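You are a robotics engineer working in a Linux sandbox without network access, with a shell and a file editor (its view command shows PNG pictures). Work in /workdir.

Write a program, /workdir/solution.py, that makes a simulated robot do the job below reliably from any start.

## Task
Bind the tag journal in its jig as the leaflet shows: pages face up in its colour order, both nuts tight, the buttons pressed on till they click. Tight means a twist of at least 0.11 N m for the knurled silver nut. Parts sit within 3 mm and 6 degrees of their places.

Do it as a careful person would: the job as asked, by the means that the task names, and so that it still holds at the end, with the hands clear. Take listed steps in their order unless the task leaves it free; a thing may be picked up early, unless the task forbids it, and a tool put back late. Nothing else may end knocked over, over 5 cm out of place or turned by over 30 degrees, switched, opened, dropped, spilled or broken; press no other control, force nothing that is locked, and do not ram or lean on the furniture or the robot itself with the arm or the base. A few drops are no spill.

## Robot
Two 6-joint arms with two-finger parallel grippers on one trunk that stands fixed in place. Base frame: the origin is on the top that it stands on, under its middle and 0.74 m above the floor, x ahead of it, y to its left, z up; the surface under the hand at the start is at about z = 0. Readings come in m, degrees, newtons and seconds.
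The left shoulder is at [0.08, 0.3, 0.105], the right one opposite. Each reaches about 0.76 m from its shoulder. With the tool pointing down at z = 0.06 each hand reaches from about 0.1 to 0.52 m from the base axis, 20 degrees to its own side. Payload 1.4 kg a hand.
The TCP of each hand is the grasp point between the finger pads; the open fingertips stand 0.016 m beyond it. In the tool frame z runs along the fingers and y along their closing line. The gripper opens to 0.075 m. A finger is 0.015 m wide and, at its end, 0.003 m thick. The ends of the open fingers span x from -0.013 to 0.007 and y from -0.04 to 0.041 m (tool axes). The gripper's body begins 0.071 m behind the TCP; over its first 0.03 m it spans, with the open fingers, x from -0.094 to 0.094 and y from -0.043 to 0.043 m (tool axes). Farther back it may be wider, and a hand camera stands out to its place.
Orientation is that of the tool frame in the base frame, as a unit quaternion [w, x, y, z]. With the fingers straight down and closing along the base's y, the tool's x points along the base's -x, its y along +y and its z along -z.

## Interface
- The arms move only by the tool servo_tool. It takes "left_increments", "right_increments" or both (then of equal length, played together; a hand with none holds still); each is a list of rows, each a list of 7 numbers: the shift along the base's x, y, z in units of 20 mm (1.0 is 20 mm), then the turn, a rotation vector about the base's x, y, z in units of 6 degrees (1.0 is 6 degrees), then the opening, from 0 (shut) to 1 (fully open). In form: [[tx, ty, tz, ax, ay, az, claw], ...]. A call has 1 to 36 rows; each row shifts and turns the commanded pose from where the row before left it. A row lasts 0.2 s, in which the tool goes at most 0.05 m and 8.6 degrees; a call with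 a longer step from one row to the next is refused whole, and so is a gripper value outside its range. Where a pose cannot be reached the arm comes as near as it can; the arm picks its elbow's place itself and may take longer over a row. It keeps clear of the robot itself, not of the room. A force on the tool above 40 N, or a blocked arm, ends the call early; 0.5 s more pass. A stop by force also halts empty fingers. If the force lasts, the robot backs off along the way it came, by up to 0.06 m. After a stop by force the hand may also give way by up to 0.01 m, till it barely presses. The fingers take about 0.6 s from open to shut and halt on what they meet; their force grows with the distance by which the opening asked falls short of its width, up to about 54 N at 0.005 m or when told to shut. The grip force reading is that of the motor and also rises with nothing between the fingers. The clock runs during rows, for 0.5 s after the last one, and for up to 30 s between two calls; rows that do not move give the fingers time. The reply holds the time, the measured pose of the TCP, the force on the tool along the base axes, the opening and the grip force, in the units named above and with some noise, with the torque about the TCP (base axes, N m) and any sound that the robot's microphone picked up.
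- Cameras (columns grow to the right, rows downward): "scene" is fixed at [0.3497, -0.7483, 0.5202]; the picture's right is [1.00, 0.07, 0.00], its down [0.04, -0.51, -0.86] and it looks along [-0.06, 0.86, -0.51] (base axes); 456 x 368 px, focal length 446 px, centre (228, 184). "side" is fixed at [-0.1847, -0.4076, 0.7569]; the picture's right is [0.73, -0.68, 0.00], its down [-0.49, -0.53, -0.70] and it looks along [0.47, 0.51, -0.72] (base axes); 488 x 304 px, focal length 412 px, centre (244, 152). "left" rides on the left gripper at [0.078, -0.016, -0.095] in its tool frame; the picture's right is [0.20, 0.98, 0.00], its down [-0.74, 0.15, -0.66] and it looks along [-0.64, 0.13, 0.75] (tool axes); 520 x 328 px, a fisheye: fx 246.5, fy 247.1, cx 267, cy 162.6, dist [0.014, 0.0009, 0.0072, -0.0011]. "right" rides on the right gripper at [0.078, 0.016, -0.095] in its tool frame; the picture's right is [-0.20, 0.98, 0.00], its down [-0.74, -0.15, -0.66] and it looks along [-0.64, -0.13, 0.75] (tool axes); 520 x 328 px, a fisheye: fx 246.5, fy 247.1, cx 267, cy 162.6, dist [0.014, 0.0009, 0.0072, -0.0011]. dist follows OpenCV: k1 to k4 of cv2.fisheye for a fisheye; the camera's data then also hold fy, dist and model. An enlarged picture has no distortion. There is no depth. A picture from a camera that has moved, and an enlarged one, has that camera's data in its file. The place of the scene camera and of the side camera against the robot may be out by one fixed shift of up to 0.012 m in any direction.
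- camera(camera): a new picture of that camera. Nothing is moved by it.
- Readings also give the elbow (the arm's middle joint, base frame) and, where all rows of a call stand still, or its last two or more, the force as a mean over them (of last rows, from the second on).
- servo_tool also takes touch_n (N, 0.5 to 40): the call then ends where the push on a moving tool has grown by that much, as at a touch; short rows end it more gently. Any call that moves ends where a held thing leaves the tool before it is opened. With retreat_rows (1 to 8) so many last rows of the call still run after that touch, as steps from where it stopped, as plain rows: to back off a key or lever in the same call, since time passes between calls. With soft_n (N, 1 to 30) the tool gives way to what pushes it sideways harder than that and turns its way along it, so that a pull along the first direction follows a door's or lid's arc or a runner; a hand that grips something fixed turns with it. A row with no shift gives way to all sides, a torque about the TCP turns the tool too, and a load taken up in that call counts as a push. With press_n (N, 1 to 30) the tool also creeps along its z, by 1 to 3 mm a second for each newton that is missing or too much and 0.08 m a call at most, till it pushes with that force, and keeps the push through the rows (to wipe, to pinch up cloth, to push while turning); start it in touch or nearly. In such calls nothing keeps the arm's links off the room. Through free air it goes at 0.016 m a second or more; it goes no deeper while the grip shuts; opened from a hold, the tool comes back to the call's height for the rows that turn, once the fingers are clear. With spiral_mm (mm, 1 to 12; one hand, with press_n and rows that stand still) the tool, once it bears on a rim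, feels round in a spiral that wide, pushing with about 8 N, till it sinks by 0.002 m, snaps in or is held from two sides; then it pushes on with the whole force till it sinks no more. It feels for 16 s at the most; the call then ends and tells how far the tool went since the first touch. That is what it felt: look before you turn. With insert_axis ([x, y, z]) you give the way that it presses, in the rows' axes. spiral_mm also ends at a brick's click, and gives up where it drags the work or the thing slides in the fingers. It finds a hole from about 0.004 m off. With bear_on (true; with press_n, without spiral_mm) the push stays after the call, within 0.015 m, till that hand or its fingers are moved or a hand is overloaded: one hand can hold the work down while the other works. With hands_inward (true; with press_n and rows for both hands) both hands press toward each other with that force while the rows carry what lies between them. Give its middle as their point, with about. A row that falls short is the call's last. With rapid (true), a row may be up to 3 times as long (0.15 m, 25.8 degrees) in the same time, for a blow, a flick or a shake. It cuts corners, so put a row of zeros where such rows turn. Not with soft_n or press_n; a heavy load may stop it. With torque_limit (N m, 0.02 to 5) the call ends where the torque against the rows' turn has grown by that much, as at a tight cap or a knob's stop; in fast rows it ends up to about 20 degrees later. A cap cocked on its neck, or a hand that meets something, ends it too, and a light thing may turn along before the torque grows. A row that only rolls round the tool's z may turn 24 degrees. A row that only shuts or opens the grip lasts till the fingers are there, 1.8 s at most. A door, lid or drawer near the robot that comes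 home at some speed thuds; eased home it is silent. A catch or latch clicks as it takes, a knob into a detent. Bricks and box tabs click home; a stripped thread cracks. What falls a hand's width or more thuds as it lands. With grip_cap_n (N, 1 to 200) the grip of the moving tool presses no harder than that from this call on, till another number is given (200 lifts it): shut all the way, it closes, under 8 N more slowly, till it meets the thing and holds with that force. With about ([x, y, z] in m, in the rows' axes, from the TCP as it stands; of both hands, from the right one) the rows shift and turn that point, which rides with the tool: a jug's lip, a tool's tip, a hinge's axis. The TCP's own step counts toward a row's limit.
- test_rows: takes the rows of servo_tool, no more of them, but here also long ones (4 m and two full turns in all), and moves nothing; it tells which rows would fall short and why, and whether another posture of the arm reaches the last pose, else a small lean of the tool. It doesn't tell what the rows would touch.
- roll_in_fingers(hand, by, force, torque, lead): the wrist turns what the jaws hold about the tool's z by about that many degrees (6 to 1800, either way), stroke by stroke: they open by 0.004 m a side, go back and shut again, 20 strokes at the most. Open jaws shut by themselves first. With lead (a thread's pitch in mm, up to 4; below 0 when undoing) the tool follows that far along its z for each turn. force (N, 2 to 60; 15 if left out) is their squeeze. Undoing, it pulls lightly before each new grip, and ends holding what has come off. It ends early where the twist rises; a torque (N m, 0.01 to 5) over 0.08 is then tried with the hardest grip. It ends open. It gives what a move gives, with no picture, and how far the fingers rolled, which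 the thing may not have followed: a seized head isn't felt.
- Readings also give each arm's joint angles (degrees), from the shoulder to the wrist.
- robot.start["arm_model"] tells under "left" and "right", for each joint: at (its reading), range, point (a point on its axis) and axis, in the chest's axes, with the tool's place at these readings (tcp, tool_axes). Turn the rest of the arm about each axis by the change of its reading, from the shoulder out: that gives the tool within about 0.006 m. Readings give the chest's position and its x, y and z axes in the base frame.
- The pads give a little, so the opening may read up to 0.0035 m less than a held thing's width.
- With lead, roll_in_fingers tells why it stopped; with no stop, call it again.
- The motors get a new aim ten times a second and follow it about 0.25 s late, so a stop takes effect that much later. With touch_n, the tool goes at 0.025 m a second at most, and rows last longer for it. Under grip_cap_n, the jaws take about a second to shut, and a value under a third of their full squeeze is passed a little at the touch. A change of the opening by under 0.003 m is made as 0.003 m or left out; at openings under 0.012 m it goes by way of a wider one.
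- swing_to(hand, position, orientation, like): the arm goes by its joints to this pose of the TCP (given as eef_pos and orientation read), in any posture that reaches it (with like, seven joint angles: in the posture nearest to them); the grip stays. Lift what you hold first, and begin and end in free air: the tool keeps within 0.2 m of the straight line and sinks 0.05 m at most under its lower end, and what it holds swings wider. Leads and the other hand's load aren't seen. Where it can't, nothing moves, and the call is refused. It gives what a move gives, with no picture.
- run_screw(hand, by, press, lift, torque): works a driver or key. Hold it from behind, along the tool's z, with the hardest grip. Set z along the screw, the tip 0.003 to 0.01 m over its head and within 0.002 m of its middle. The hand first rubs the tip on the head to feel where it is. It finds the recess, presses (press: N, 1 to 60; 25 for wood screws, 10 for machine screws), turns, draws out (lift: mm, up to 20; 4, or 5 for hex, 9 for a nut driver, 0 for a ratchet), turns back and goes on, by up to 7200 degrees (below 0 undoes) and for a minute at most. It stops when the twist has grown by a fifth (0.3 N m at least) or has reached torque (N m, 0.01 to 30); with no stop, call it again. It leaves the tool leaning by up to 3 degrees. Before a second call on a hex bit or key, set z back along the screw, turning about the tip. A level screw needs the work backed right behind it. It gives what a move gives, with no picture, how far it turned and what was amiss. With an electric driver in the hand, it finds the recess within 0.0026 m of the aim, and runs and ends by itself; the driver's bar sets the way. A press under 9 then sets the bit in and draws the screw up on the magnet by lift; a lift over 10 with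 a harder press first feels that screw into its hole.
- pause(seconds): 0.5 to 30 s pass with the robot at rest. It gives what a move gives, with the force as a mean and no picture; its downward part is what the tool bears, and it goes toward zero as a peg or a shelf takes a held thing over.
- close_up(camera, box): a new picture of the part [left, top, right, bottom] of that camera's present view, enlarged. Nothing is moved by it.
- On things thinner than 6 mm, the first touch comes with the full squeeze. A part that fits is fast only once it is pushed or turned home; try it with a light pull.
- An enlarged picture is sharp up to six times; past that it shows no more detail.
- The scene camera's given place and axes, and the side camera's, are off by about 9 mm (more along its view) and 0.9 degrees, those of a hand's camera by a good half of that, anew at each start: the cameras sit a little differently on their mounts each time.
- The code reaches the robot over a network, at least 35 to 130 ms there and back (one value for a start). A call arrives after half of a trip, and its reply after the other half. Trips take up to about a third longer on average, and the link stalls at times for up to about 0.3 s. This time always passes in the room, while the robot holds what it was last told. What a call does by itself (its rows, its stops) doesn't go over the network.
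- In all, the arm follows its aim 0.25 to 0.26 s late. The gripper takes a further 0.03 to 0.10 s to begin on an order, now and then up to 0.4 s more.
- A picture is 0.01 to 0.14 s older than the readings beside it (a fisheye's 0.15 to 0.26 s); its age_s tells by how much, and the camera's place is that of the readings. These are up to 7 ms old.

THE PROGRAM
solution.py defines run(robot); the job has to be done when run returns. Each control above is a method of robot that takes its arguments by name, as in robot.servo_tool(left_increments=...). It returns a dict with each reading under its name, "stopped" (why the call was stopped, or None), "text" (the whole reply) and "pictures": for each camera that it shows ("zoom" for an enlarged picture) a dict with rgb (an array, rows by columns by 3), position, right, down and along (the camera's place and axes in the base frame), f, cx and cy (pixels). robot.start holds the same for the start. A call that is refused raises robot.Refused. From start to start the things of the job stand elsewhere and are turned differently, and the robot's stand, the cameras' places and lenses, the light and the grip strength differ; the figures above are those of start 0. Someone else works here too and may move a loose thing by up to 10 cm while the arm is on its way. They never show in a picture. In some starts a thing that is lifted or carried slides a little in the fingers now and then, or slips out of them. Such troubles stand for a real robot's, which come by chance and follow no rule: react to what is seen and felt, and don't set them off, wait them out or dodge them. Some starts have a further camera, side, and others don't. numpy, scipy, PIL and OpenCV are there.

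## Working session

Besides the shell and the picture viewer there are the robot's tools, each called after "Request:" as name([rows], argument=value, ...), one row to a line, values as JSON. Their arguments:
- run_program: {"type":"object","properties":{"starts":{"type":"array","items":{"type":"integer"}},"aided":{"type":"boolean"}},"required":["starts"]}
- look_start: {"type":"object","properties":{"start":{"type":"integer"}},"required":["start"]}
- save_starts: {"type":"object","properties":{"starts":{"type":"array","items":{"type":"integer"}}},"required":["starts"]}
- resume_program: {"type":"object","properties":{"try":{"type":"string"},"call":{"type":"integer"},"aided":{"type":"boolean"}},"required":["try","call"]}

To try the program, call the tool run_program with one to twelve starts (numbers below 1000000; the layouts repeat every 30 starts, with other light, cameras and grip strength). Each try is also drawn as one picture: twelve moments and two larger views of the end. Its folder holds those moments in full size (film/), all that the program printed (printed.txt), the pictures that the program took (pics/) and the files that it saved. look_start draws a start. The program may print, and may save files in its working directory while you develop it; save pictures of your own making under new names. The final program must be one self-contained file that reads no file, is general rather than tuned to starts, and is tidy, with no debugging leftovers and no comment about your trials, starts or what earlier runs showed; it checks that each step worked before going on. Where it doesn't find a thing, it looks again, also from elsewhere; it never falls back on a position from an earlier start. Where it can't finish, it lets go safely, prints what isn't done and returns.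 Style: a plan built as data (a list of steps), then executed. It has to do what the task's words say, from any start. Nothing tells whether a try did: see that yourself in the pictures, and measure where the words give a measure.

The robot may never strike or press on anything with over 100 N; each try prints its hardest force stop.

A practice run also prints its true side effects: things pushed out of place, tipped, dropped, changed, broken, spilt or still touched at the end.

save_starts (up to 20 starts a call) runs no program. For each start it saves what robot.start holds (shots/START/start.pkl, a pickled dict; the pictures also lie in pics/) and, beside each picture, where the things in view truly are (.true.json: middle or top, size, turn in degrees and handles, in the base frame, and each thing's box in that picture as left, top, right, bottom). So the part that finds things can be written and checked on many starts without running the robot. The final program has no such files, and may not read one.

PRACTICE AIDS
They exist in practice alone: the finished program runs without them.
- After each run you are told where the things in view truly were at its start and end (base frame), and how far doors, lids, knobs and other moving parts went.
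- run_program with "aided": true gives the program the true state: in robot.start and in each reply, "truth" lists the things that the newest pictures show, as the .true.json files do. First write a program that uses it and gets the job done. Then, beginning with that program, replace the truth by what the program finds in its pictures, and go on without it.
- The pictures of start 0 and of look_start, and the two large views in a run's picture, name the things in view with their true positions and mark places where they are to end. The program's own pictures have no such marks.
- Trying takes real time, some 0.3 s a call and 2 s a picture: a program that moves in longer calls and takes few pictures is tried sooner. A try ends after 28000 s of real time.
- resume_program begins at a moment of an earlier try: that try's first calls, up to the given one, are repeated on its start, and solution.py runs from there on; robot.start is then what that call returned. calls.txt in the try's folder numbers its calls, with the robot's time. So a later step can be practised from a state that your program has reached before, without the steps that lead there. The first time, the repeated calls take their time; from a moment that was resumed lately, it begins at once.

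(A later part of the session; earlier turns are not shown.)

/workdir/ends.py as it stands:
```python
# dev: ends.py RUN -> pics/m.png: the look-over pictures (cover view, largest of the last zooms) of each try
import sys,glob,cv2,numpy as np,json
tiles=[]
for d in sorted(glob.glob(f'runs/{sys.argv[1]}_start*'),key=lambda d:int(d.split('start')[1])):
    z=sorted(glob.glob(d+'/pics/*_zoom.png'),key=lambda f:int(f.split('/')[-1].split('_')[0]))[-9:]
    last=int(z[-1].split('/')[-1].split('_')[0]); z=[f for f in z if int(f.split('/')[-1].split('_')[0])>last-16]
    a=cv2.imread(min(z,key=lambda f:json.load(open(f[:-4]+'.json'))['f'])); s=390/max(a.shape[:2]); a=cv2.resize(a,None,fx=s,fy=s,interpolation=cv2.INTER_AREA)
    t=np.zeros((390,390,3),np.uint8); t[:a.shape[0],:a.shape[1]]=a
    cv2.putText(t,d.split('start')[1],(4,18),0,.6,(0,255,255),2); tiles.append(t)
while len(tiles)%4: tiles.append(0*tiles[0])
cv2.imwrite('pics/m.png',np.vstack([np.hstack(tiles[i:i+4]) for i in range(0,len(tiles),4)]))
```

Request:
run_program(starts=[288,290,292,294,296,298,300,303,346,347,351,355])

```text
start 288: the program ran to its end; ended at 1645 s after 914 calls; force stops 0; side effects: none; picture: runs/047_start288/film.png
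truly, at the start (base frame, m): black tag page middle [0.243, 0.395, 0.02], turned -90.0 degrees; brown spacer strip middle [0.233, 0.28, 0.019], turned -90.0 degrees; pink tag page middle [0.338, -0.095, 0.02], turned -90.0 degrees; brown spacer strip middle [0.233, 0.224, 0.019], turned -90.0 degrees; cream tag page middle [0.433, 0.245, 0.02], turned -90.0 degrees; brown spacer strip middle [0.233, 0.168, 0.019], turned -90.0 degrees; teal tag page middle [0.338, 0.395, 0.02], turned -90.0 degrees; brown spacer strip middle [0.233, 0.112, 0.019], turned -90.0 degrees; yellow tag page middle [0.338, 0.245, 0.02], turned -90.0 degrees; brown spacer strip middle [0.233, 0.056, 0.019], turned -90.0 degrees; purple tag page middle [0.433, 0.395, 0.02], turned -90.0 degrees; brown spacer strip middle [0.233, 0.0, 0.019], turned -90.0 degrees; red front cover middle [0.433, -0.095, 0.022], turned -90.0 degrees; brass binding bar middle [0.233, -0.08, 0.019], turned -90.0 degrees; large cream button middle [0.445, -0.292, 0.014], turned -155.0 degrees; small teal button middle [0.309, -0.181, 0.014], turned -106.0 degrees
truly, at the end (base frame, m): black tag page middle [0.349, 0.08, 0.016], turned -90.0 degrees; brown spacer strip middle [0.349, 0.133, 0.017], turned -90.0 degrees; pink tag page middle [0.349, 0.079, 0.021], turned -90.0 degrees; brown spacer strip middle [0.349, 0.133, 0.022], turned -90.0 degrees; cream tag page middle [0.348, 0.08, 0.027], turned -90.0 degrees; brown spacer strip middle [0.349, 0.133, 0.027], turned -90.0 degrees; teal tag page middle [0.349, 0.079, 0.032], turned -90.0 degrees; brown spacer strip middle [0.349, 0.132, 0.033], turned -90.0 degrees; yellow tag page middle [0.349, 0.079, 0.037], turned -90.0 degrees; brown spacer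 strip middle [0.349, 0.132, 0.038], turned -90.0 degrees; purple tag page middle [0.348, 0.079, 0.043], turned -91.0 degrees; brown spacer strip middle [0.348, 0.133, 0.043], turned -90.0 degrees; red front cover middle [0.348, 0.08, 0.05], turned -90.0 degrees; brass binding bar middle [0.348, 0.134, 0.05], turned -91.0 degrees; knurled silver nut middle [0.367, 0.133, 0.057], turned -126.0 degrees; knurled silver nut middle [0.331, 0.133, 0.057], turned 96.0 degrees
The journal is bound.

start 290: the program ran to its end; ended at 1713 s after 880 calls; force stops 0; side effects: none; picture: runs/047_start290/film.png
truly, at the start (base frame, m): black tag page middle [0.243, 0.195, 0.02], turned -90.0 degrees; brown spacer strip middle [0.233, 0.08, 0.019], turned -90.0 degrees; pink tag page middle [0.338, -0.295, 0.02], turned -90.0 degrees; brown spacer strip middle [0.233, 0.024, 0.019], turned -90.0 degrees; cream tag page middle [0.433, 0.045, 0.02], turned -90.0 degrees; brown spacer strip middle [0.233, -0.032, 0.019], turned -90.0 degrees; teal tag page middle [0.338, 0.195, 0.02], turned -90.0 degrees; brown spacer strip middle [0.233, -0.088, 0.019], turned -90.0 degrees; yellow tag page middle [0.338, 0.045, 0.02], turned -90.0 degrees; brown spacer strip middle [0.233, -0.144, 0.019], turned -90.0 degrees; purple tag page middle [0.433, 0.195, 0.02], turned -90.0 degrees; brown spacer strip middle [0.233, -0.2, 0.019], turned -90.0 degrees; red front cover middle [0.433, -0.295, 0.022], turned -90.0 degrees; brass binding bar middle [0.233, -0.28, 0.019], turned -90.0 degrees; knurled silver nut middle [0.226, -0.511, 0.015], turned 147.0 degrees; knurled silver nut middle [0.164, -0.502, 0.006], turned 49.0 degrees
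truly, at the end (base frame, m): black tag page middle [0.348, -0.12, 0.016], turned -90.0 degrees; brown spacer strip middle [0.347, -0.067, 0.017], turned -90.0 degrees; pink tag page middle [0.347, -0.12, 0.021], turned -90.0 degrees; brown spacer strip middle [0.347, -0.067, 0.022], turned -90.0 degrees; cream tag page middle [0.348, -0.121, 0.027], turned -89.0 degrees; brown spacer strip middle [0.347, -0.067, 0.027], turned -90.0 degrees; teal tag page middle [0.347, -0.12, 0.032], turned -90.0 degrees; brown spacer strip middle [0.347, -0.067, 0.033], turned -90.0 degrees; yellow tag page middle [0.347, -0.121, 0.037], turned -90.0 degrees; brown spacer strip middle [0.347, -0.067, 0.038], turned -90.0 degrees; purple tag page middle [0.348, -0.121, 0.043], turned -90.0 degrees; brown spacer strip middle [0.348, -0.067, 0.043], turned -90.0 degrees; red front cover middle [0.347, -0.12, 0.05], turned -90.0 degrees; brass binding bar middle [0.347, -0.066, 0.05], turned -91.0 degrees; knurled silver nut middle [0.365, -0.067, 0.057], turned 40.0 degrees; knurled silver nut middle [0.329, -0.067, 0.057], turned -176.0 degrees
The journal is bound.

start 292: the program ran to its end; ended at 1546 s after 871 calls; force stops 0; side effects: none; picture: runs/047_start292/film.png
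truly, at the start (base frame, m): black tag page middle [0.243, 0.295, 0.02], turned -90.0 degrees; brown spacer strip middle [0.233, 0.18, 0.019], turned -90.0 degrees; pink tag page middle [0.338, -0.195, 0.02], turned -90.0 degrees; brown spacer strip middle [0.233, 0.124, 0.019], turned -90.0 degrees; cream tag page middle [0.433, 0.145, 0.02], turned -90.0 degrees; brown spacer strip middle [0.233, 0.068, 0.019], turned -90.0 degrees; teal tag page middle [0.338, 0.295, 0.02], turned -90.0 degrees; brown spacer strip middle [0.233, 0.012, 0.019], turned -90.0 degrees; yellow tag page middle [0.338, 0.145, 0.02], turned -90.0 degrees; brown spacer strip middle [0.233, -0.044, 0.019], turned -90.0 degrees; purple tag page middle [0.433, 0.295, 0.02], turned -90.0 degrees; brown spacer strip middle [0.233, -0.1, 0.019], turned -90.0 degrees; red front cover middle [0.433, -0.195, 0.022], turned -90.0 degrees; brass binding bar middle [0.233, -0.18, 0.019], turned -90.0 degrees; knurled silver nut middle [0.274, -0.396, 0.015], turned 83.0 degrees; knurled silver nut middle [0.119, -0.095, 0.006], turned 95.0 degrees
truly, at the end (base frame, m): black tag page middle [0.348, -0.02, 0.016], turned -89.0 degrees; brown spacer strip middle [0.348, 0.034, 0.017], turned -89.0 degrees; pink tag page middle [0.348, -0.02, 0.021], turned -90.0 degrees; brown spacer strip middle [0.348, 0.034, 0.022], turned -90.0 degrees; cream tag page middle [0.348, -0.02, 0.027], turned -90.0 degrees; brown spacer strip middle [0.348, 0.034, 0.027], turned -90.0 degrees; teal tag page middle [0.348, -0.02, 0.032], turned -90.0 degrees; brown spacer strip middle [0.348, 0.033, 0.033], turned -90.0 degrees; yellow tag page middle [0.348, -0.02, 0.037], turned -90.0 degrees; brown spacer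 strip middle [0.348, 0.033, 0.038], turned -90.0 degrees; purple tag page middle [0.347, -0.02, 0.043], turned -90.0 degrees; brown spacer strip middle [0.347, 0.034, 0.043], turned -89.0 degrees; red front cover middle [0.347, -0.019, 0.05], turned -90.0 degrees; brass binding bar middle [0.347, 0.035, 0.05], turned -90.0 degrees; knurled silver nut middle [0.366, 0.034, 0.057], turned 24.0 degrees; knurled silver nut middle [0.33, 0.034, 0.057], turned -33.0 degrees
The journal is bound.

start 294: the program ran to its end; ended at 1563 s after 865 calls; force stops 0; side effects: none; picture: runs/047_start294/film.png
truly, at the start (base frame, m): black tag page middle [0.243, 0.295, 0.02], turned -90.0 degrees; brown spacer strip middle [0.233, 0.18, 0.019], turned -90.0 degrees; pink tag page middle [0.338, -0.195, 0.02], turned -90.0 degrees; brown spacer strip middle [0.233, 0.124, 0.019], turned -90.0 degrees; cream tag page middle [0.433, 0.145, 0.02], turned -90.0 degrees; brown spacer strip middle [0.233, 0.068, 0.019], turned -90.0 degrees; teal tag page middle [0.338, 0.295, 0.02], turned -90.0 degrees; brown spacer strip middle [0.233, 0.012, 0.019], turned -90.0 degrees; yellow tag page middle [0.338, 0.145, 0.02], turned -90.0 degrees; brown spacer strip middle [0.233, -0.044, 0.019], turned -90.0 degrees; purple tag page middle [0.433, 0.295, 0.02], turned -90.0 degrees; brown spacer strip middle [0.233, -0.1, 0.019], turned -90.0 degrees; red front cover middle [0.433, -0.195, 0.022], turned -90.0 degrees; brass binding bar middle [0.233, -0.18, 0.019], turned -90.0 degrees; knurled silver nut middle [0.288, -0.377, 0.015], turned -43.0 degrees; knurled silver nut middle [0.169, -0.196, 0.006], turned 171.0 degrees
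truly, at the end (base frame, m): black tag page middle [0.349, -0.021, 0.016], turned -90.0 degrees; brown spacer strip middle [0.349, 0.032, 0.017], turned -90.0 degrees; pink tag page middle [0.348, -0.02, 0.021], turned -90.0 degrees; brown spacer strip middle [0.348, 0.033, 0.022], turned -90.0 degrees; cream tag page middle [0.349, -0.021, 0.027], turned -90.0 degrees; brown spacer strip middle [0.349, 0.033, 0.027], turned -90.0 degrees; teal tag page middle [0.348, -0.021, 0.032], turned -90.0 degrees; brown spacer strip middle [0.348, 0.032, 0.033], turned -90.0 degrees; yellow tag page middle [0.349, -0.021, 0.037], turned -90.0 degrees; brown spacer strip middle [0.348, 0.032, 0.038], turned -90.0 degrees; purple tag page middle [0.349, -0.021, 0.043], turned -90.0 degrees; brown spacer strip middle [0.348, 0.033, 0.043], turned -90.0 degrees; red front cover middle [0.348, -0.02, 0.05], turned -90.0 degrees; brass binding bar middle [0.347, 0.034, 0.05], turned -90.0 degrees; knurled silver nut middle [0.366, 0.033, 0.057], turned -149.0 degrees; knurled silver nut middle [0.33, 0.033, 0.057], turned 172.0 degrees
The journal is bound.

start 296: the program ran to its end; ended at 1563 s after 884 calls; force stops 0; side effects: none; picture: runs/047_start296/film.png
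truly, at the start (base frame, m): black tag page middle [0.243, 0.345, 0.02], turned -90.0 degrees; brown spacer strip middle [0.233, 0.23, 0.019], turned -90.0 degrees; pink tag page middle [0.338, -0.145, 0.02], turned -90.0 degrees; brown spacer strip middle [0.233, 0.174, 0.019], turned -90.0 degrees; cream tag page middle [0.433, 0.195, 0.02], turned -90.0 degrees; brown spacer strip middle [0.233, 0.118, 0.019], turned -90.0 degrees; teal tag page middle [0.338, 0.345, 0.02], turned -90.0 degrees; brown spacer strip middle [0.233, 0.062, 0.019], turned -90.0 degrees; yellow tag page middle [0.338, 0.195, 0.02], turned -90.0 degrees; brown spacer strip middle [0.233, 0.006, 0.019], turned -90.0 degrees; purple tag page middle [0.433, 0.345, 0.02], turned -90.0 degrees; brown spacer strip middle [0.233, -0.05, 0.019], turned -90.0 degrees; red front cover middle [0.433, -0.145, 0.022], turned -90.0 degrees; brass binding bar middle [0.233, -0.13, 0.019], turned -90.0 degrees; knurled silver nut middle [0.214, -0.177, 0.015], turned 47.0 degrees; knurled silver nut middle [0.118, -0.038, 0.006], turned 144.0 degrees
truly, at the end (base frame, m): black tag page middle [0.349, 0.03, 0.016], turned -90.0 degrees; brown spacer strip middle [0.349, 0.084, 0.017], turned -91.0 degrees; pink tag page middle [0.349, 0.031, 0.021], turned -90.0 degrees; brown spacer strip middle [0.349, 0.084, 0.022], turned -90.0 degrees; cream tag page middle [0.349, 0.031, 0.027], turned -90.0 degrees; brown spacer strip middle [0.349, 0.083, 0.027], turned -90.0 degrees; teal tag page middle [0.349, 0.03, 0.032], turned -90.0 degrees; brown spacer strip middle [0.349, 0.083, 0.033], turned -89.0 degrees; yellow tag page middle [0.35, 0.03, 0.037], turned -90.0 degrees; brown spacer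 strip middle [0.349, 0.083, 0.038], turned -90.0 degrees; purple tag page middle [0.348, 0.03, 0.043], turned -91.0 degrees; brown spacer strip middle [0.349, 0.083, 0.043], turned -90.0 degrees; red front cover middle [0.348, 0.031, 0.05], turned -90.0 degrees; brass binding bar middle [0.348, 0.085, 0.05], turned -90.0 degrees; knurled silver nut middle [0.367, 0.084, 0.057], turned -63.0 degrees; knurled silver nut middle [0.331, 0.084, 0.057], turned -119.0 degrees
The journal is bound.

start 298: the program ran to its end; ended at 1596 s after 850 calls; force stops 0; side effects: none; picture: runs/047_start298/film.png
truly, at the start (base frame, m): black tag page middle [0.243, 0.095, 0.02], turned -90.0 degrees; brown spacer strip middle [0.233, -0.02, 0.019], turned -90.0 degrees; pink tag page middle [0.338, -0.395, 0.02], turned -90.0 degrees; brown spacer strip middle [0.233, -0.076, 0.019], turned -90.0 degrees; cream tag page middle [0.433, -0.055, 0.02], turned -90.0 degrees; brown spacer strip middle [0.233, -0.132, 0.019], turned -90.0 degrees; teal tag page middle [0.338, 0.095, 0.02], turned -90.0 degrees; brown spacer strip middle [0.233, -0.188, 0.019], turned -90.0 degrees; yellow tag page middle [0.338, -0.055, 0.02], turned -90.0 degrees; brown spacer strip middle [0.233, -0.244, 0.019], turned -90.0 degrees; purple tag page middle [0.433, 0.095, 0.02], turned -90.0 degrees; brown spacer strip middle [0.233, -0.3, 0.019], turned -90.0 degrees; red front cover middle [0.433, -0.395, 0.022], turned -90.0 degrees; brass binding bar middle [0.233, -0.38, 0.019], turned -90.0 degrees; knurled silver nut middle [0.282, -0.544, 0.015], turned 95.0 degrees; knurled silver nut middle [0.287, -0.302, 0.015], turned -14.0 degrees
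truly, at the end (base frame, m): black tag page middle [0.348, -0.221, 0.016], turned -91.0 degrees; brown spacer strip middle [0.349, -0.167, 0.017], turned -91.0 degrees; pink tag page middle [0.348, -0.22, 0.021], turned -91.0 degrees; brown spacer strip middle [0.349, -0.167, 0.022], turned -91.0 degrees; cream tag page middle [0.348, -0.221, 0.027], turned -91.0 degrees; brown spacer strip middle [0.349, -0.167, 0.027], turned -90.0 degrees; teal tag page middle [0.347, -0.221, 0.032], turned -92.0 degrees; brown spacer strip middle [0.348, -0.167, 0.033], turned -90.0 degrees; yellow tag page middle [0.348, -0.221, 0.037], turned -90.0 degrees; brown spacer strip middle [0.349, -0.168, 0.038], turned -90.0 degrees; purple tag page middle [0.348, -0.221, 0.043], turned -90.0 degrees; brown spacer strip middle [0.349, -0.167, 0.043], turned -90.0 degrees; red front cover middle [0.348, -0.22, 0.05], turned -90.0 degrees; brass binding bar middle [0.348, -0.166, 0.05], turned 90.0 degrees; knurled silver nut middle [0.367, -0.167, 0.057], turned -143.0 degrees; knurled silver nut middle [0.331, -0.167, 0.057], turned 43.0 degrees
The journal is bound.

start 300: the program ran to its end; ended at 1593 s after 885 calls; force stops 0; side effects: none; picture: runs/047_start300/film.png
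truly, at the start (base frame, m): black tag page middle [0.243, 0.295, 0.02], turned -90.0 degrees; brown spacer strip middle [0.233, 0.18, 0.019], turned -90.0 degrees; pink tag page middle [0.338, -0.195, 0.02], turned -90.0 degrees; brown spacer strip middle [0.233, 0.124, 0.019], turned -90.0 degrees; cream tag page middle [0.433, 0.145, 0.02], turned -90.0 degrees; brown spacer strip middle [0.233, 0.068, 0.019], turned -90.0 degrees; teal tag page middle [0.338, 0.295, 0.02], turned -90.0 degrees; brown spacer strip middle [0.233, 0.012, 0.019], turned -90.0 degrees; yellow tag page middle [0.338, 0.145, 0.02], turned -90.0 degrees; brown spacer strip middle [0.233, -0.044, 0.019], turned -90.0 degrees; purple tag page middle [0.433, 0.295, 0.02], turned -90.0 degrees; brown spacer strip middle [0.233, -0.1, 0.019], turned -90.0 degrees; red front cover middle [0.433, -0.195, 0.022], turned -90.0 degrees; brass binding bar middle [0.233, -0.18, 0.019], turned -90.0 degrees; knurled silver nut middle [0.11, 0.001, 0.006], turned 85.0 degrees; knurled silver nut middle [0.065, -0.1, 0.006], turned 15.0 degrees
truly, at the end (base frame, m): black tag page middle [0.35, -0.02, 0.016], turned -90.0 degrees; brown spacer strip middle [0.349, 0.033, 0.017], turned -90.0 degrees; pink tag page middle [0.349, -0.02, 0.021], turned -90.0 degrees; brown spacer strip middle [0.349, 0.033, 0.022], turned -90.0 degrees; cream tag page middle [0.348, -0.02, 0.027], turned -90.0 degrees; brown spacer strip middle [0.349, 0.033, 0.027], turned -90.0 degrees; teal tag page middle [0.349, -0.02, 0.032], turned -90.0 degrees; brown spacer strip middle [0.349, 0.033, 0.033], turned -90.0 degrees; yellow tag page middle [0.349, -0.021, 0.037], turned -90.0 degrees; brown spacer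 strip middle [0.349, 0.033, 0.038], turned -90.0 degrees; purple tag page middle [0.349, -0.021, 0.043], turned -91.0 degrees; brown spacer strip middle [0.348, 0.033, 0.043], turned -90.0 degrees; red front cover middle [0.348, -0.019, 0.05], turned -91.0 degrees; brass binding bar middle [0.348, 0.034, 0.05], turned -91.0 degrees; knurled silver nut middle [0.331, 0.034, 0.057], turned -156.0 degrees; knurled silver nut middle [0.367, 0.033, 0.057], turned -83.0 degrees
The journal is bound.

start 303: the program ran to its end; ended at 4969 s after 2676 calls; force stops 12, the hardest at 54 N; side effects: tags back was pushed out of place; picture: runs/047_start303/film.png
truly, at the start (base frame, m): black tag page middle [0.243, 0.195, 0.02], turned -90.0 degrees; brown spacer strip middle [0.233, 0.08, 0.019], turned -90.0 degrees; pink tag page middle [0.338, -0.295, 0.02], turned -90.0 degrees; brown spacer strip middle [0.233, 0.024, 0.019], turned -90.0 degrees; cream tag page middle [0.433, 0.045, 0.02], turned -90.0 degrees; brown spacer strip middle [0.233, -0.032, 0.019], turned -90.0 degrees; teal tag page middle [0.338, 0.195, 0.02], turned -90.0 degrees; brown spacer strip middle [0.233, -0.088, 0.019], turned -90.0 degrees; yellow tag page middle [0.338, 0.045, 0.02], turned -90.0 degrees; brown spacer strip middle [0.233, -0.144, 0.019], turned -90.0 degrees; purple tag page middle [0.433, 0.195, 0.02], turned -90.0 degrees; brown spacer strip middle [0.233, -0.2, 0.019], turned -90.0 degrees; red front cover middle [0.433, -0.295, 0.022], turned -90.0 degrees; brass binding bar middle [0.233, -0.28, 0.019], turned -90.0 degrees; knurled silver nut middle [0.165, -0.077, 0.006], turned 3.0 degrees; knurled silver nut middle [0.109, -0.183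, 0.006], turned 52.0 degrees
truly, at the end (base frame, m): black tag page middle [0.191, -0.019, 0.018], turned -20.0 degrees; brown spacer strip middle [0.141, -0.002, 0.01], turned -20.0 degrees; pink tag page middle [0.19, -0.019, 0.024], turned -20.0 degrees; brown spacer strip middle [0.14, -0.002, 0.015], turned -19.0 degrees; cream tag page middle [0.19, -0.018, 0.029], turned -19.0 degrees; brown spacer strip middle [0.139, -0.002, 0.02], turned -20.0 degrees; teal tag page middle [0.188, -0.019, 0.034], turned -20.0 degrees; brown spacer strip middle [0.139, -0.001, 0.026], turned -20.0 degrees; yellow tag page middle [0.187, -0.019, 0.04], turned -20.0 degrees; brown spacer strip middle [0.138, 0.0, 0.031], turned -20.0 degrees; purple tag page middle [0.187, -0.019, 0.045], turned -20.0 degrees; brown spacer strip middle [0.137, 0.0, 0.036], turned -20.0 degrees; red front cover middle [0.185, -0.019, 0.053], turned -21.0 degrees; brass binding bar middle [0.136, 0.0, 0.044], turned -19.0 degrees; knurled silver nut middle [0.368, -0.068, 0.016], turned 75.0 degrees; knurled silver nut middle [0.332, -0.066, 0.015], turned -38.0 degrees
set on the first nut: the nut does not go on
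set on the first nut: the hand did not get to the nut
set on the first nut: the hand did not get to the nut
set on the first nut: the hand did not get to the nut
set on the first nut: the nut is not seen in its place
set on the first nut: the nut is not seen in its place
set on the first nut: no nut is to be seen
Not done: set on the first nut; run the first nut down; set on the second nut; tighten the second nut; tighten the first nut; make sure of the second nut; press on the teal button; press on the cream button; look the journal over

start 346: the program ran to its end; ended at 1729 s after 945 calls; force stops 0; side effects: none; picture: runs/047_start346/film.png
truly, at the start (base frame, m): black tag page middle [0.243, 0.095, 0.02], turned -90.0 degrees; brown spacer strip middle [0.233, -0.02, 0.019], turned -90.0 degrees; pink tag page middle [0.338, -0.395, 0.02], turned -90.0 degrees; brown spacer strip middle [0.233, -0.076, 0.019], turned -90.0 degrees; cream tag page middle [0.433, -0.055, 0.02], turned -90.0 degrees; brown spacer strip middle [0.233, -0.132, 0.019], turned -90.0 degrees; teal tag page middle [0.338, 0.095, 0.02], turned -90.0 degrees; brown spacer strip middle [0.233, -0.188, 0.019], turned -90.0 degrees; yellow tag page middle [0.338, -0.055, 0.02], turned -90.0 degrees; brown spacer strip middle [0.233, -0.244, 0.019], turned -90.0 degrees; purple tag page middle [0.433, 0.095, 0.02], turned -90.0 degrees; brown spacer strip middle [0.233, -0.3, 0.019], turned -90.0 degrees; red front cover middle [0.433, -0.395, 0.022], turned -90.0 degrees; brass binding bar middle [0.233, -0.38, 0.019], turned -90.0 degrees; knurled silver nut middle [0.174, -0.358, 0.009], turned -20.0 degrees; large cream button middle [0.361, -0.492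, 0.014], turned 96.0 degrees
truly, at the end (base frame, m): black tag page middle [0.348, -0.221, 0.016], turned -91.0 degrees; brown spacer strip middle [0.349, -0.167, 0.017], turned -91.0 degrees; pink tag page middle [0.348, -0.22, 0.021], turned -91.0 degrees; brown spacer strip middle [0.349, -0.167, 0.022], turned -90.0 degrees; cream tag page middle [0.349, -0.22, 0.027], turned -91.0 degrees; brown spacer strip middle [0.348, -0.167, 0.027], turned -90.0 degrees; teal tag page middle [0.347, -0.22, 0.032], turned -92.0 degrees; brown spacer strip middle [0.349, -0.167, 0.033], turned -91.0 degrees; yellow tag page middle [0.348, -0.221, 0.037], turned -91.0 degrees; brown spacer strip middle [0.349, -0.167, 0.038], turned -91.0 degrees; purple tag page middle [0.349, -0.221, 0.043], turned -90.0 degrees; brown spacer strip middle [0.349, -0.167, 0.043], turned -90.0 degrees; red front cover middle [0.349, -0.22, 0.05], turned -90.0 degrees; brass binding bar middle [0.348, -0.166, 0.05], turned 89.0 degrees; knurled silver nut middle [0.367, -0.167, 0.057], turned 147.0 degrees; knurled silver nut middle [0.331, -0.167, 0.057], turned -67.0 degrees
set on the first nut: the fingers did not close on the nut
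The journal is bound.

start 347: the program ran to its end; ended at 1660 s after 923 calls; force stops 0; side effects: none; picture: runs/047_start347/film.png
truly, at the start (base frame, m): black tag page middle [0.193, 0.245, 0.02], turned -90.0 degrees; brown spacer strip middle [0.183, 0.13, 0.019], turned -90.0 degrees; pink tag page middle [0.288, -0.245, 0.02], turned -90.0 degrees; brown spacer strip middle [0.183, 0.074, 0.019], turned -90.0 degrees; cream tag page middle [0.383, 0.095, 0.02], turned -90.0 degrees; brown spacer strip middle [0.183, 0.018, 0.019], turned -90.0 degrees; teal tag page middle [0.288, 0.245, 0.02], turned -90.0 degrees; brown spacer strip middle [0.183, -0.038, 0.019], turned -90.0 degrees; yellow tag page middle [0.288, 0.095, 0.02], turned -90.0 degrees; brown spacer strip middle [0.183, -0.094, 0.019], turned -90.0 degrees; purple tag page middle [0.383, 0.245, 0.02], turned -90.0 degrees; brown spacer strip middle [0.183, -0.15, 0.019], turned -90.0 degrees; red front cover middle [0.383, -0.245, 0.022], turned -90.0 degrees; brass binding bar middle [0.183, -0.23, 0.019], turned -90.0 degrees; knurled silver nut middle [0.188, -0.404, 0.015], turned -139.0 degrees; knurled silver nut middle [0.016, -0.096, 0.006], turned 35.0 degrees
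truly, at the end (base frame, m): black tag page middle [0.298, -0.07, 0.016], turned -90.0 degrees; brown spacer strip middle [0.298, -0.017, 0.017], turned -90.0 degrees; pink tag page middle [0.297, -0.07, 0.021], turned -91.0 degrees; brown spacer strip middle [0.298, -0.017, 0.022], turned -91.0 degrees; cream tag page middle [0.298, -0.07, 0.027], turned -91.0 degrees; brown spacer strip middle [0.299, -0.017, 0.027], turned -91.0 degrees; teal tag page middle [0.299, -0.071, 0.032], turned -90.0 degrees; brown spacer strip middle [0.299, -0.017, 0.033], turned -91.0 degrees; yellow tag page middle [0.298, -0.071, 0.037], turned -91.0 degrees; brown spacer strip middle [0.299, -0.017, 0.038], turned -91.0 degrees; purple tag page middle [0.298, -0.071, 0.043], turned -91.0 degrees; brown spacer strip middle [0.298, -0.017, 0.043], turned -91.0 degrees; red front cover middle [0.297, -0.07, 0.05], turned -91.0 degrees; brass binding bar middle [0.298, -0.016, 0.05], turned -91.0 degrees; knurled silver nut middle [0.316, -0.017, 0.057], turned 76.0 degrees; knurled silver nut middle [0.28, -0.016, 0.057], turned 178.0 degrees
The journal is bound.

start 351: the program ran to its end; ended at 1668 s after 903 calls; force stops 0; side effects: none; picture: runs/047_start351/film.png
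truly, at the start (base frame, m): black tag page middle [0.193, 0.345, 0.02], turned -90.0 degrees; brown spacer strip middle [0.183, 0.23, 0.019], turned -90.0 degrees; pink tag page middle [0.288, -0.145, 0.02], turned -90.0 degrees; brown spacer strip middle [0.183, 0.174, 0.019], turned -90.0 degrees; cream tag page middle [0.383, 0.195, 0.02], turned -90.0 degrees; brown spacer strip middle [0.183, 0.118, 0.019], turned -90.0 degrees; teal tag page middle [0.288, 0.345, 0.02], turned -90.0 degrees; brown spacer strip middle [0.183, 0.062, 0.019], turned -90.0 degrees; yellow tag page middle [0.288, 0.195, 0.02], turned -90.0 degrees; brown spacer strip middle [0.183, 0.006, 0.019], turned -90.0 degrees; purple tag page middle [0.383, 0.345, 0.02], turned -90.0 degrees; brown spacer strip middle [0.183, -0.05, 0.019], turned -90.0 degrees; red front cover middle [0.383, -0.145, 0.022], turned -90.0 degrees; brass binding bar middle [0.183, -0.13, 0.019], turned -90.0 degrees; knurled silver nut middle [0.215, -0.255, 0.015], turned -127.0 degrees; knurled silver nut middle [0.137, -0.082, 0.015], turned 138.0 degrees
truly, at the end (base frame, m): black tag page middle [0.299, 0.03, 0.016], turned -90.0 degrees; brown spacer strip middle [0.298, 0.083, 0.017], turned -90.0 degrees; pink tag page middle [0.299, 0.029, 0.021], turned -90.0 degrees; brown spacer strip middle [0.299, 0.083, 0.022], turned -90.0 degrees; cream tag page middle [0.299, 0.029, 0.027], turned -90.0 degrees; brown spacer strip middle [0.299, 0.083, 0.027], turned -90.0 degrees; teal tag page middle [0.299, 0.029, 0.032], turned -90.0 degrees; brown spacer strip middle [0.299, 0.082, 0.033], turned -90.0 degrees; yellow tag page middle [0.299, 0.029, 0.037], turned -90.0 degrees; brown spacer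 strip middle [0.299, 0.082, 0.038], turned -90.0 degrees; purple tag page middle [0.298, 0.029, 0.043], turned -90.0 degrees; brown spacer strip middle [0.298, 0.083, 0.043], turned -90.0 degrees; red front cover middle [0.298, 0.03, 0.05], turned -91.0 degrees; brass binding bar middle [0.298, 0.084, 0.05], turned -90.0 degrees; knurled silver nut middle [0.317, 0.083, 0.057], turned 107.0 degrees; knurled silver nut middle [0.281, 0.083, 0.057], turned -2.0 degrees
The journal is bound.

start 355: the program ran to its end; ended at 1584 s after 908 calls; force stops 0; side effects: none; picture: runs/047_start355/film.png
truly, at the start (base frame, m): black tag page middle [0.243, 0.395, 0.02], turned -90.0 degrees; brown spacer strip middle [0.233, 0.28, 0.019], turned -90.0 degrees; pink tag page middle [0.338, -0.095, 0.02], turned -90.0 degrees; brown spacer strip middle [0.233, 0.224, 0.019], turned -90.0 degrees; cream tag page middle [0.433, 0.245, 0.02], turned -90.0 degrees; brown spacer strip middle [0.233, 0.168, 0.019], turned -90.0 degrees; teal tag page middle [0.338, 0.395, 0.02], turned -90.0 degrees; brown spacer strip middle [0.233, 0.112, 0.019], turned -90.0 degrees; yellow tag page middle [0.338, 0.245, 0.02], turned -90.0 degrees; brown spacer strip middle [0.233, 0.056, 0.019], turned -90.0 degrees; purple tag page middle [0.433, 0.395, 0.02], turned -90.0 degrees; brown spacer strip middle [0.233, 0.0, 0.019], turned -90.0 degrees; red front cover middle [0.433, -0.095, 0.022], turned -90.0 degrees; brass binding bar middle [0.233, -0.08, 0.019], turned -90.0 degrees; knurled silver nut middle [0.1, 0.088, 0.006], turned 76.0 degrees; knurled silver nut middle [0.234, -0.037, 0.015], turned -137.0 degrees
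truly, at the end (base frame, m): black tag page middle [0.348, 0.079, 0.016], turned -91.0 degrees; brown spacer strip middle [0.349, 0.133, 0.017], turned -91.0 degrees; pink tag page middle [0.349, 0.08, 0.021], turned -91.0 degrees; brown spacer strip middle [0.349, 0.133, 0.022], turned -90.0 degrees; cream tag page middle [0.349, 0.08, 0.027], turned -90.0 degrees; brown spacer strip middle [0.349, 0.133, 0.027], turned -90.0 degrees; teal tag page middle [0.349, 0.079, 0.032], turned -90.0 degrees; brown spacer strip middle [0.349, 0.132, 0.033], turned -91.0 degrees; yellow tag page middle [0.347, 0.079, 0.037], turned -91.0 degrees; brown spacer strip middle [0.349, 0.132, 0.038], turned -90.0 degrees; purple tag page middle [0.348, 0.079, 0.043], turned -90.0 degrees; brown spacer strip middle [0.348, 0.133, 0.043], turned -90.0 degrees; red front cover middle [0.348, 0.08, 0.05], turned -91.0 degrees; brass binding bar middle [0.348, 0.134, 0.05], turned -91.0 degrees; knurled silver nut middle [0.331, 0.133, 0.057], turned 90.0 degrees; knurled silver nut middle [0.367, 0.133, 0.057], turned -98.0 degrees
The journal is bound.
```

```bash
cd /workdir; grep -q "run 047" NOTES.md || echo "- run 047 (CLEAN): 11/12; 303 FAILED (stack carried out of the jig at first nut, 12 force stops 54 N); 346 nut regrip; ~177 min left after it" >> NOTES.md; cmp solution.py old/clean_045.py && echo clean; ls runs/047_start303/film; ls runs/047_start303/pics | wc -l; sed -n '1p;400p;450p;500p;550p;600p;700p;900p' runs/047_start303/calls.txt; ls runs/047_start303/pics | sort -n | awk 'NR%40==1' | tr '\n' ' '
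```

```text
clean
00_0s.png
01_115s.png
02_267s.png
03_421s.png
04_802s.png
05_1220s.png
06_1676s.png
07_2288s.png
08_3130s.png
09_3656s.png
10_4273s.png
11_4969s.png
3466
1 4.8 s servo_tool
400 727.8 s servo_tool
450 802.5 s close_up
500 869.5 s servo_tool
550 938.4 s servo_tool
600 997.6 s servo_tool
700 1174.0 s servo_tool
900 1540.2 s close_up
000_left.json 025_zoom.json 057_zoom.json 092_zoom.json 148_zoom.json 212_zoom.json 277_zoom.json 340_zoom.json 402_zoom.json 463_zoom.json 530_zoom.json 593_zoom.json 658_zoom.json 742_zoom.json 804_zoom.json 829_zoom.json 852_zoom.json 879_zoom.json 907_zoom.json 933_zoom.json 959_left.json 988_zoom.json 1018_right.json 1050_zoom.json 1095_zoom.json 1119_zoom.json 1146_zoom.json 1171_zoom.json 1199_zoom.json 1223_zoom.json 1250_zoom.json 1278_right.json 1307_zoom.json 1340_zoom.json 1365_zoom.json 1390_zoom.json 1418_zoom.json 1446_zoom.json 1471_left.json 1497_zoom.json 1523_zoom.json 1549_left.json 1573_zoom.json 1599_zoom.json 1623_zoom.json 1649_zoom.json 1672_zoom.json 1700_zoom.json 1728_zoom.json 1754_zoom.json 1779_zoom.json 1807_zoom.json 1834_zoom.json 1859_zoom.json 1887_zoom.json 1916_zoom.json 1941_zoom.json 1967_zoom.json 1994_zoom.json 2020_left.json 2052_zoom.json 2076_zoom.json 2102_right.json 2128_right.json 2153_zoom.json 2180_zoom.json 2207_zoom.json 2235_right.json 2259_zoom.json 2289_zoom.json 2314_zoom.json 2338_zoom.json 2362_zoom.json 2386_zoom.json 2416_zoom.json 2444_zoom.json 2469_zoom.json 2495_right.json 2525_zoom.json 2552_zoom.json 2578_right.json 2604_zoom.json 2631_zoom.json 2656_zoom.json 2682_zoom.json 2710_right.json 2734_left.json 
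```

View /workdir/runs/047_start303/film.png

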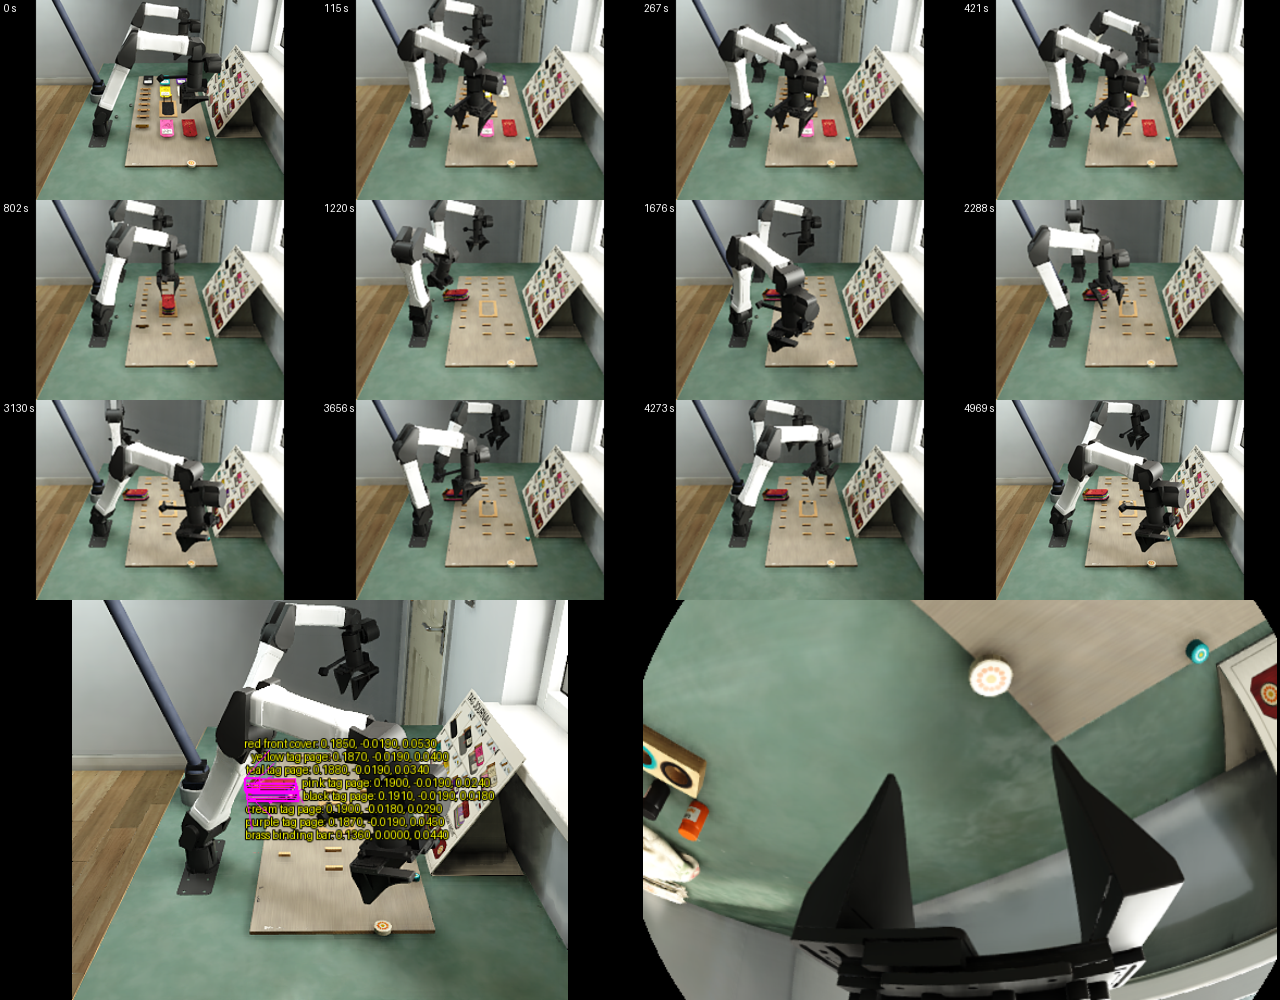

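```bash
cd /workdir && ls && cmp solution.py old/clean_045.py && echo same && python ends.py 047 && ls runs | tail -15
```

```text
build.sh
colours.pkl
colours2.pkl
crop.py
dev.py
e1.py
e2.py
e3.py
e4.py
e5.py
e6.py
e7.py
e8.py
e9.py
ed.py
ends.py
fingers.pkl
lib.py
mock.py
off1.py
off10.py
off11.py
off12.py
off13.py
off2.py
off20.py
off21.py
off3.py
off30.py
off31.py
off32.py
off33.py
off34.py
off35.py
off36.py
off37.py
off38.py
off39.py
off4.py
off40.py
off41.py
off42.py
off43.py
off44.py
off45.py
off46.py
off47.py
off48.py
off49.py
off5.py
off50.py
off51.py
off52.py
off53.py
off54.py
off55.py
off56.py
off57.py
off58.py
off59.py
off6.py
off60.py
off61.py
off62.py
off63.py
off64.py
off65.py
off66.py
off67.py
off68.py
off69.py
off7.py
off70.py
off71.py
off72.py
off73.py
off8.py
off9.py
old
pagecols0.pkl
pagecols1.pkl
pics
pose207.pkl
replay.py
replay2.py
rs.py
runs
sheet.py
shots
show.py
solution.py
src
start0
state.py
t.py
tools_truth.py
tr.py
unused.py
views.pkl
same
046_start301
046_start317
046_start321
047_start288
047_start290
047_start292
047_start294
047_start296
047_start298
047_start300
047_start303
047_start346
047_start347
047_start351
047_start355
```

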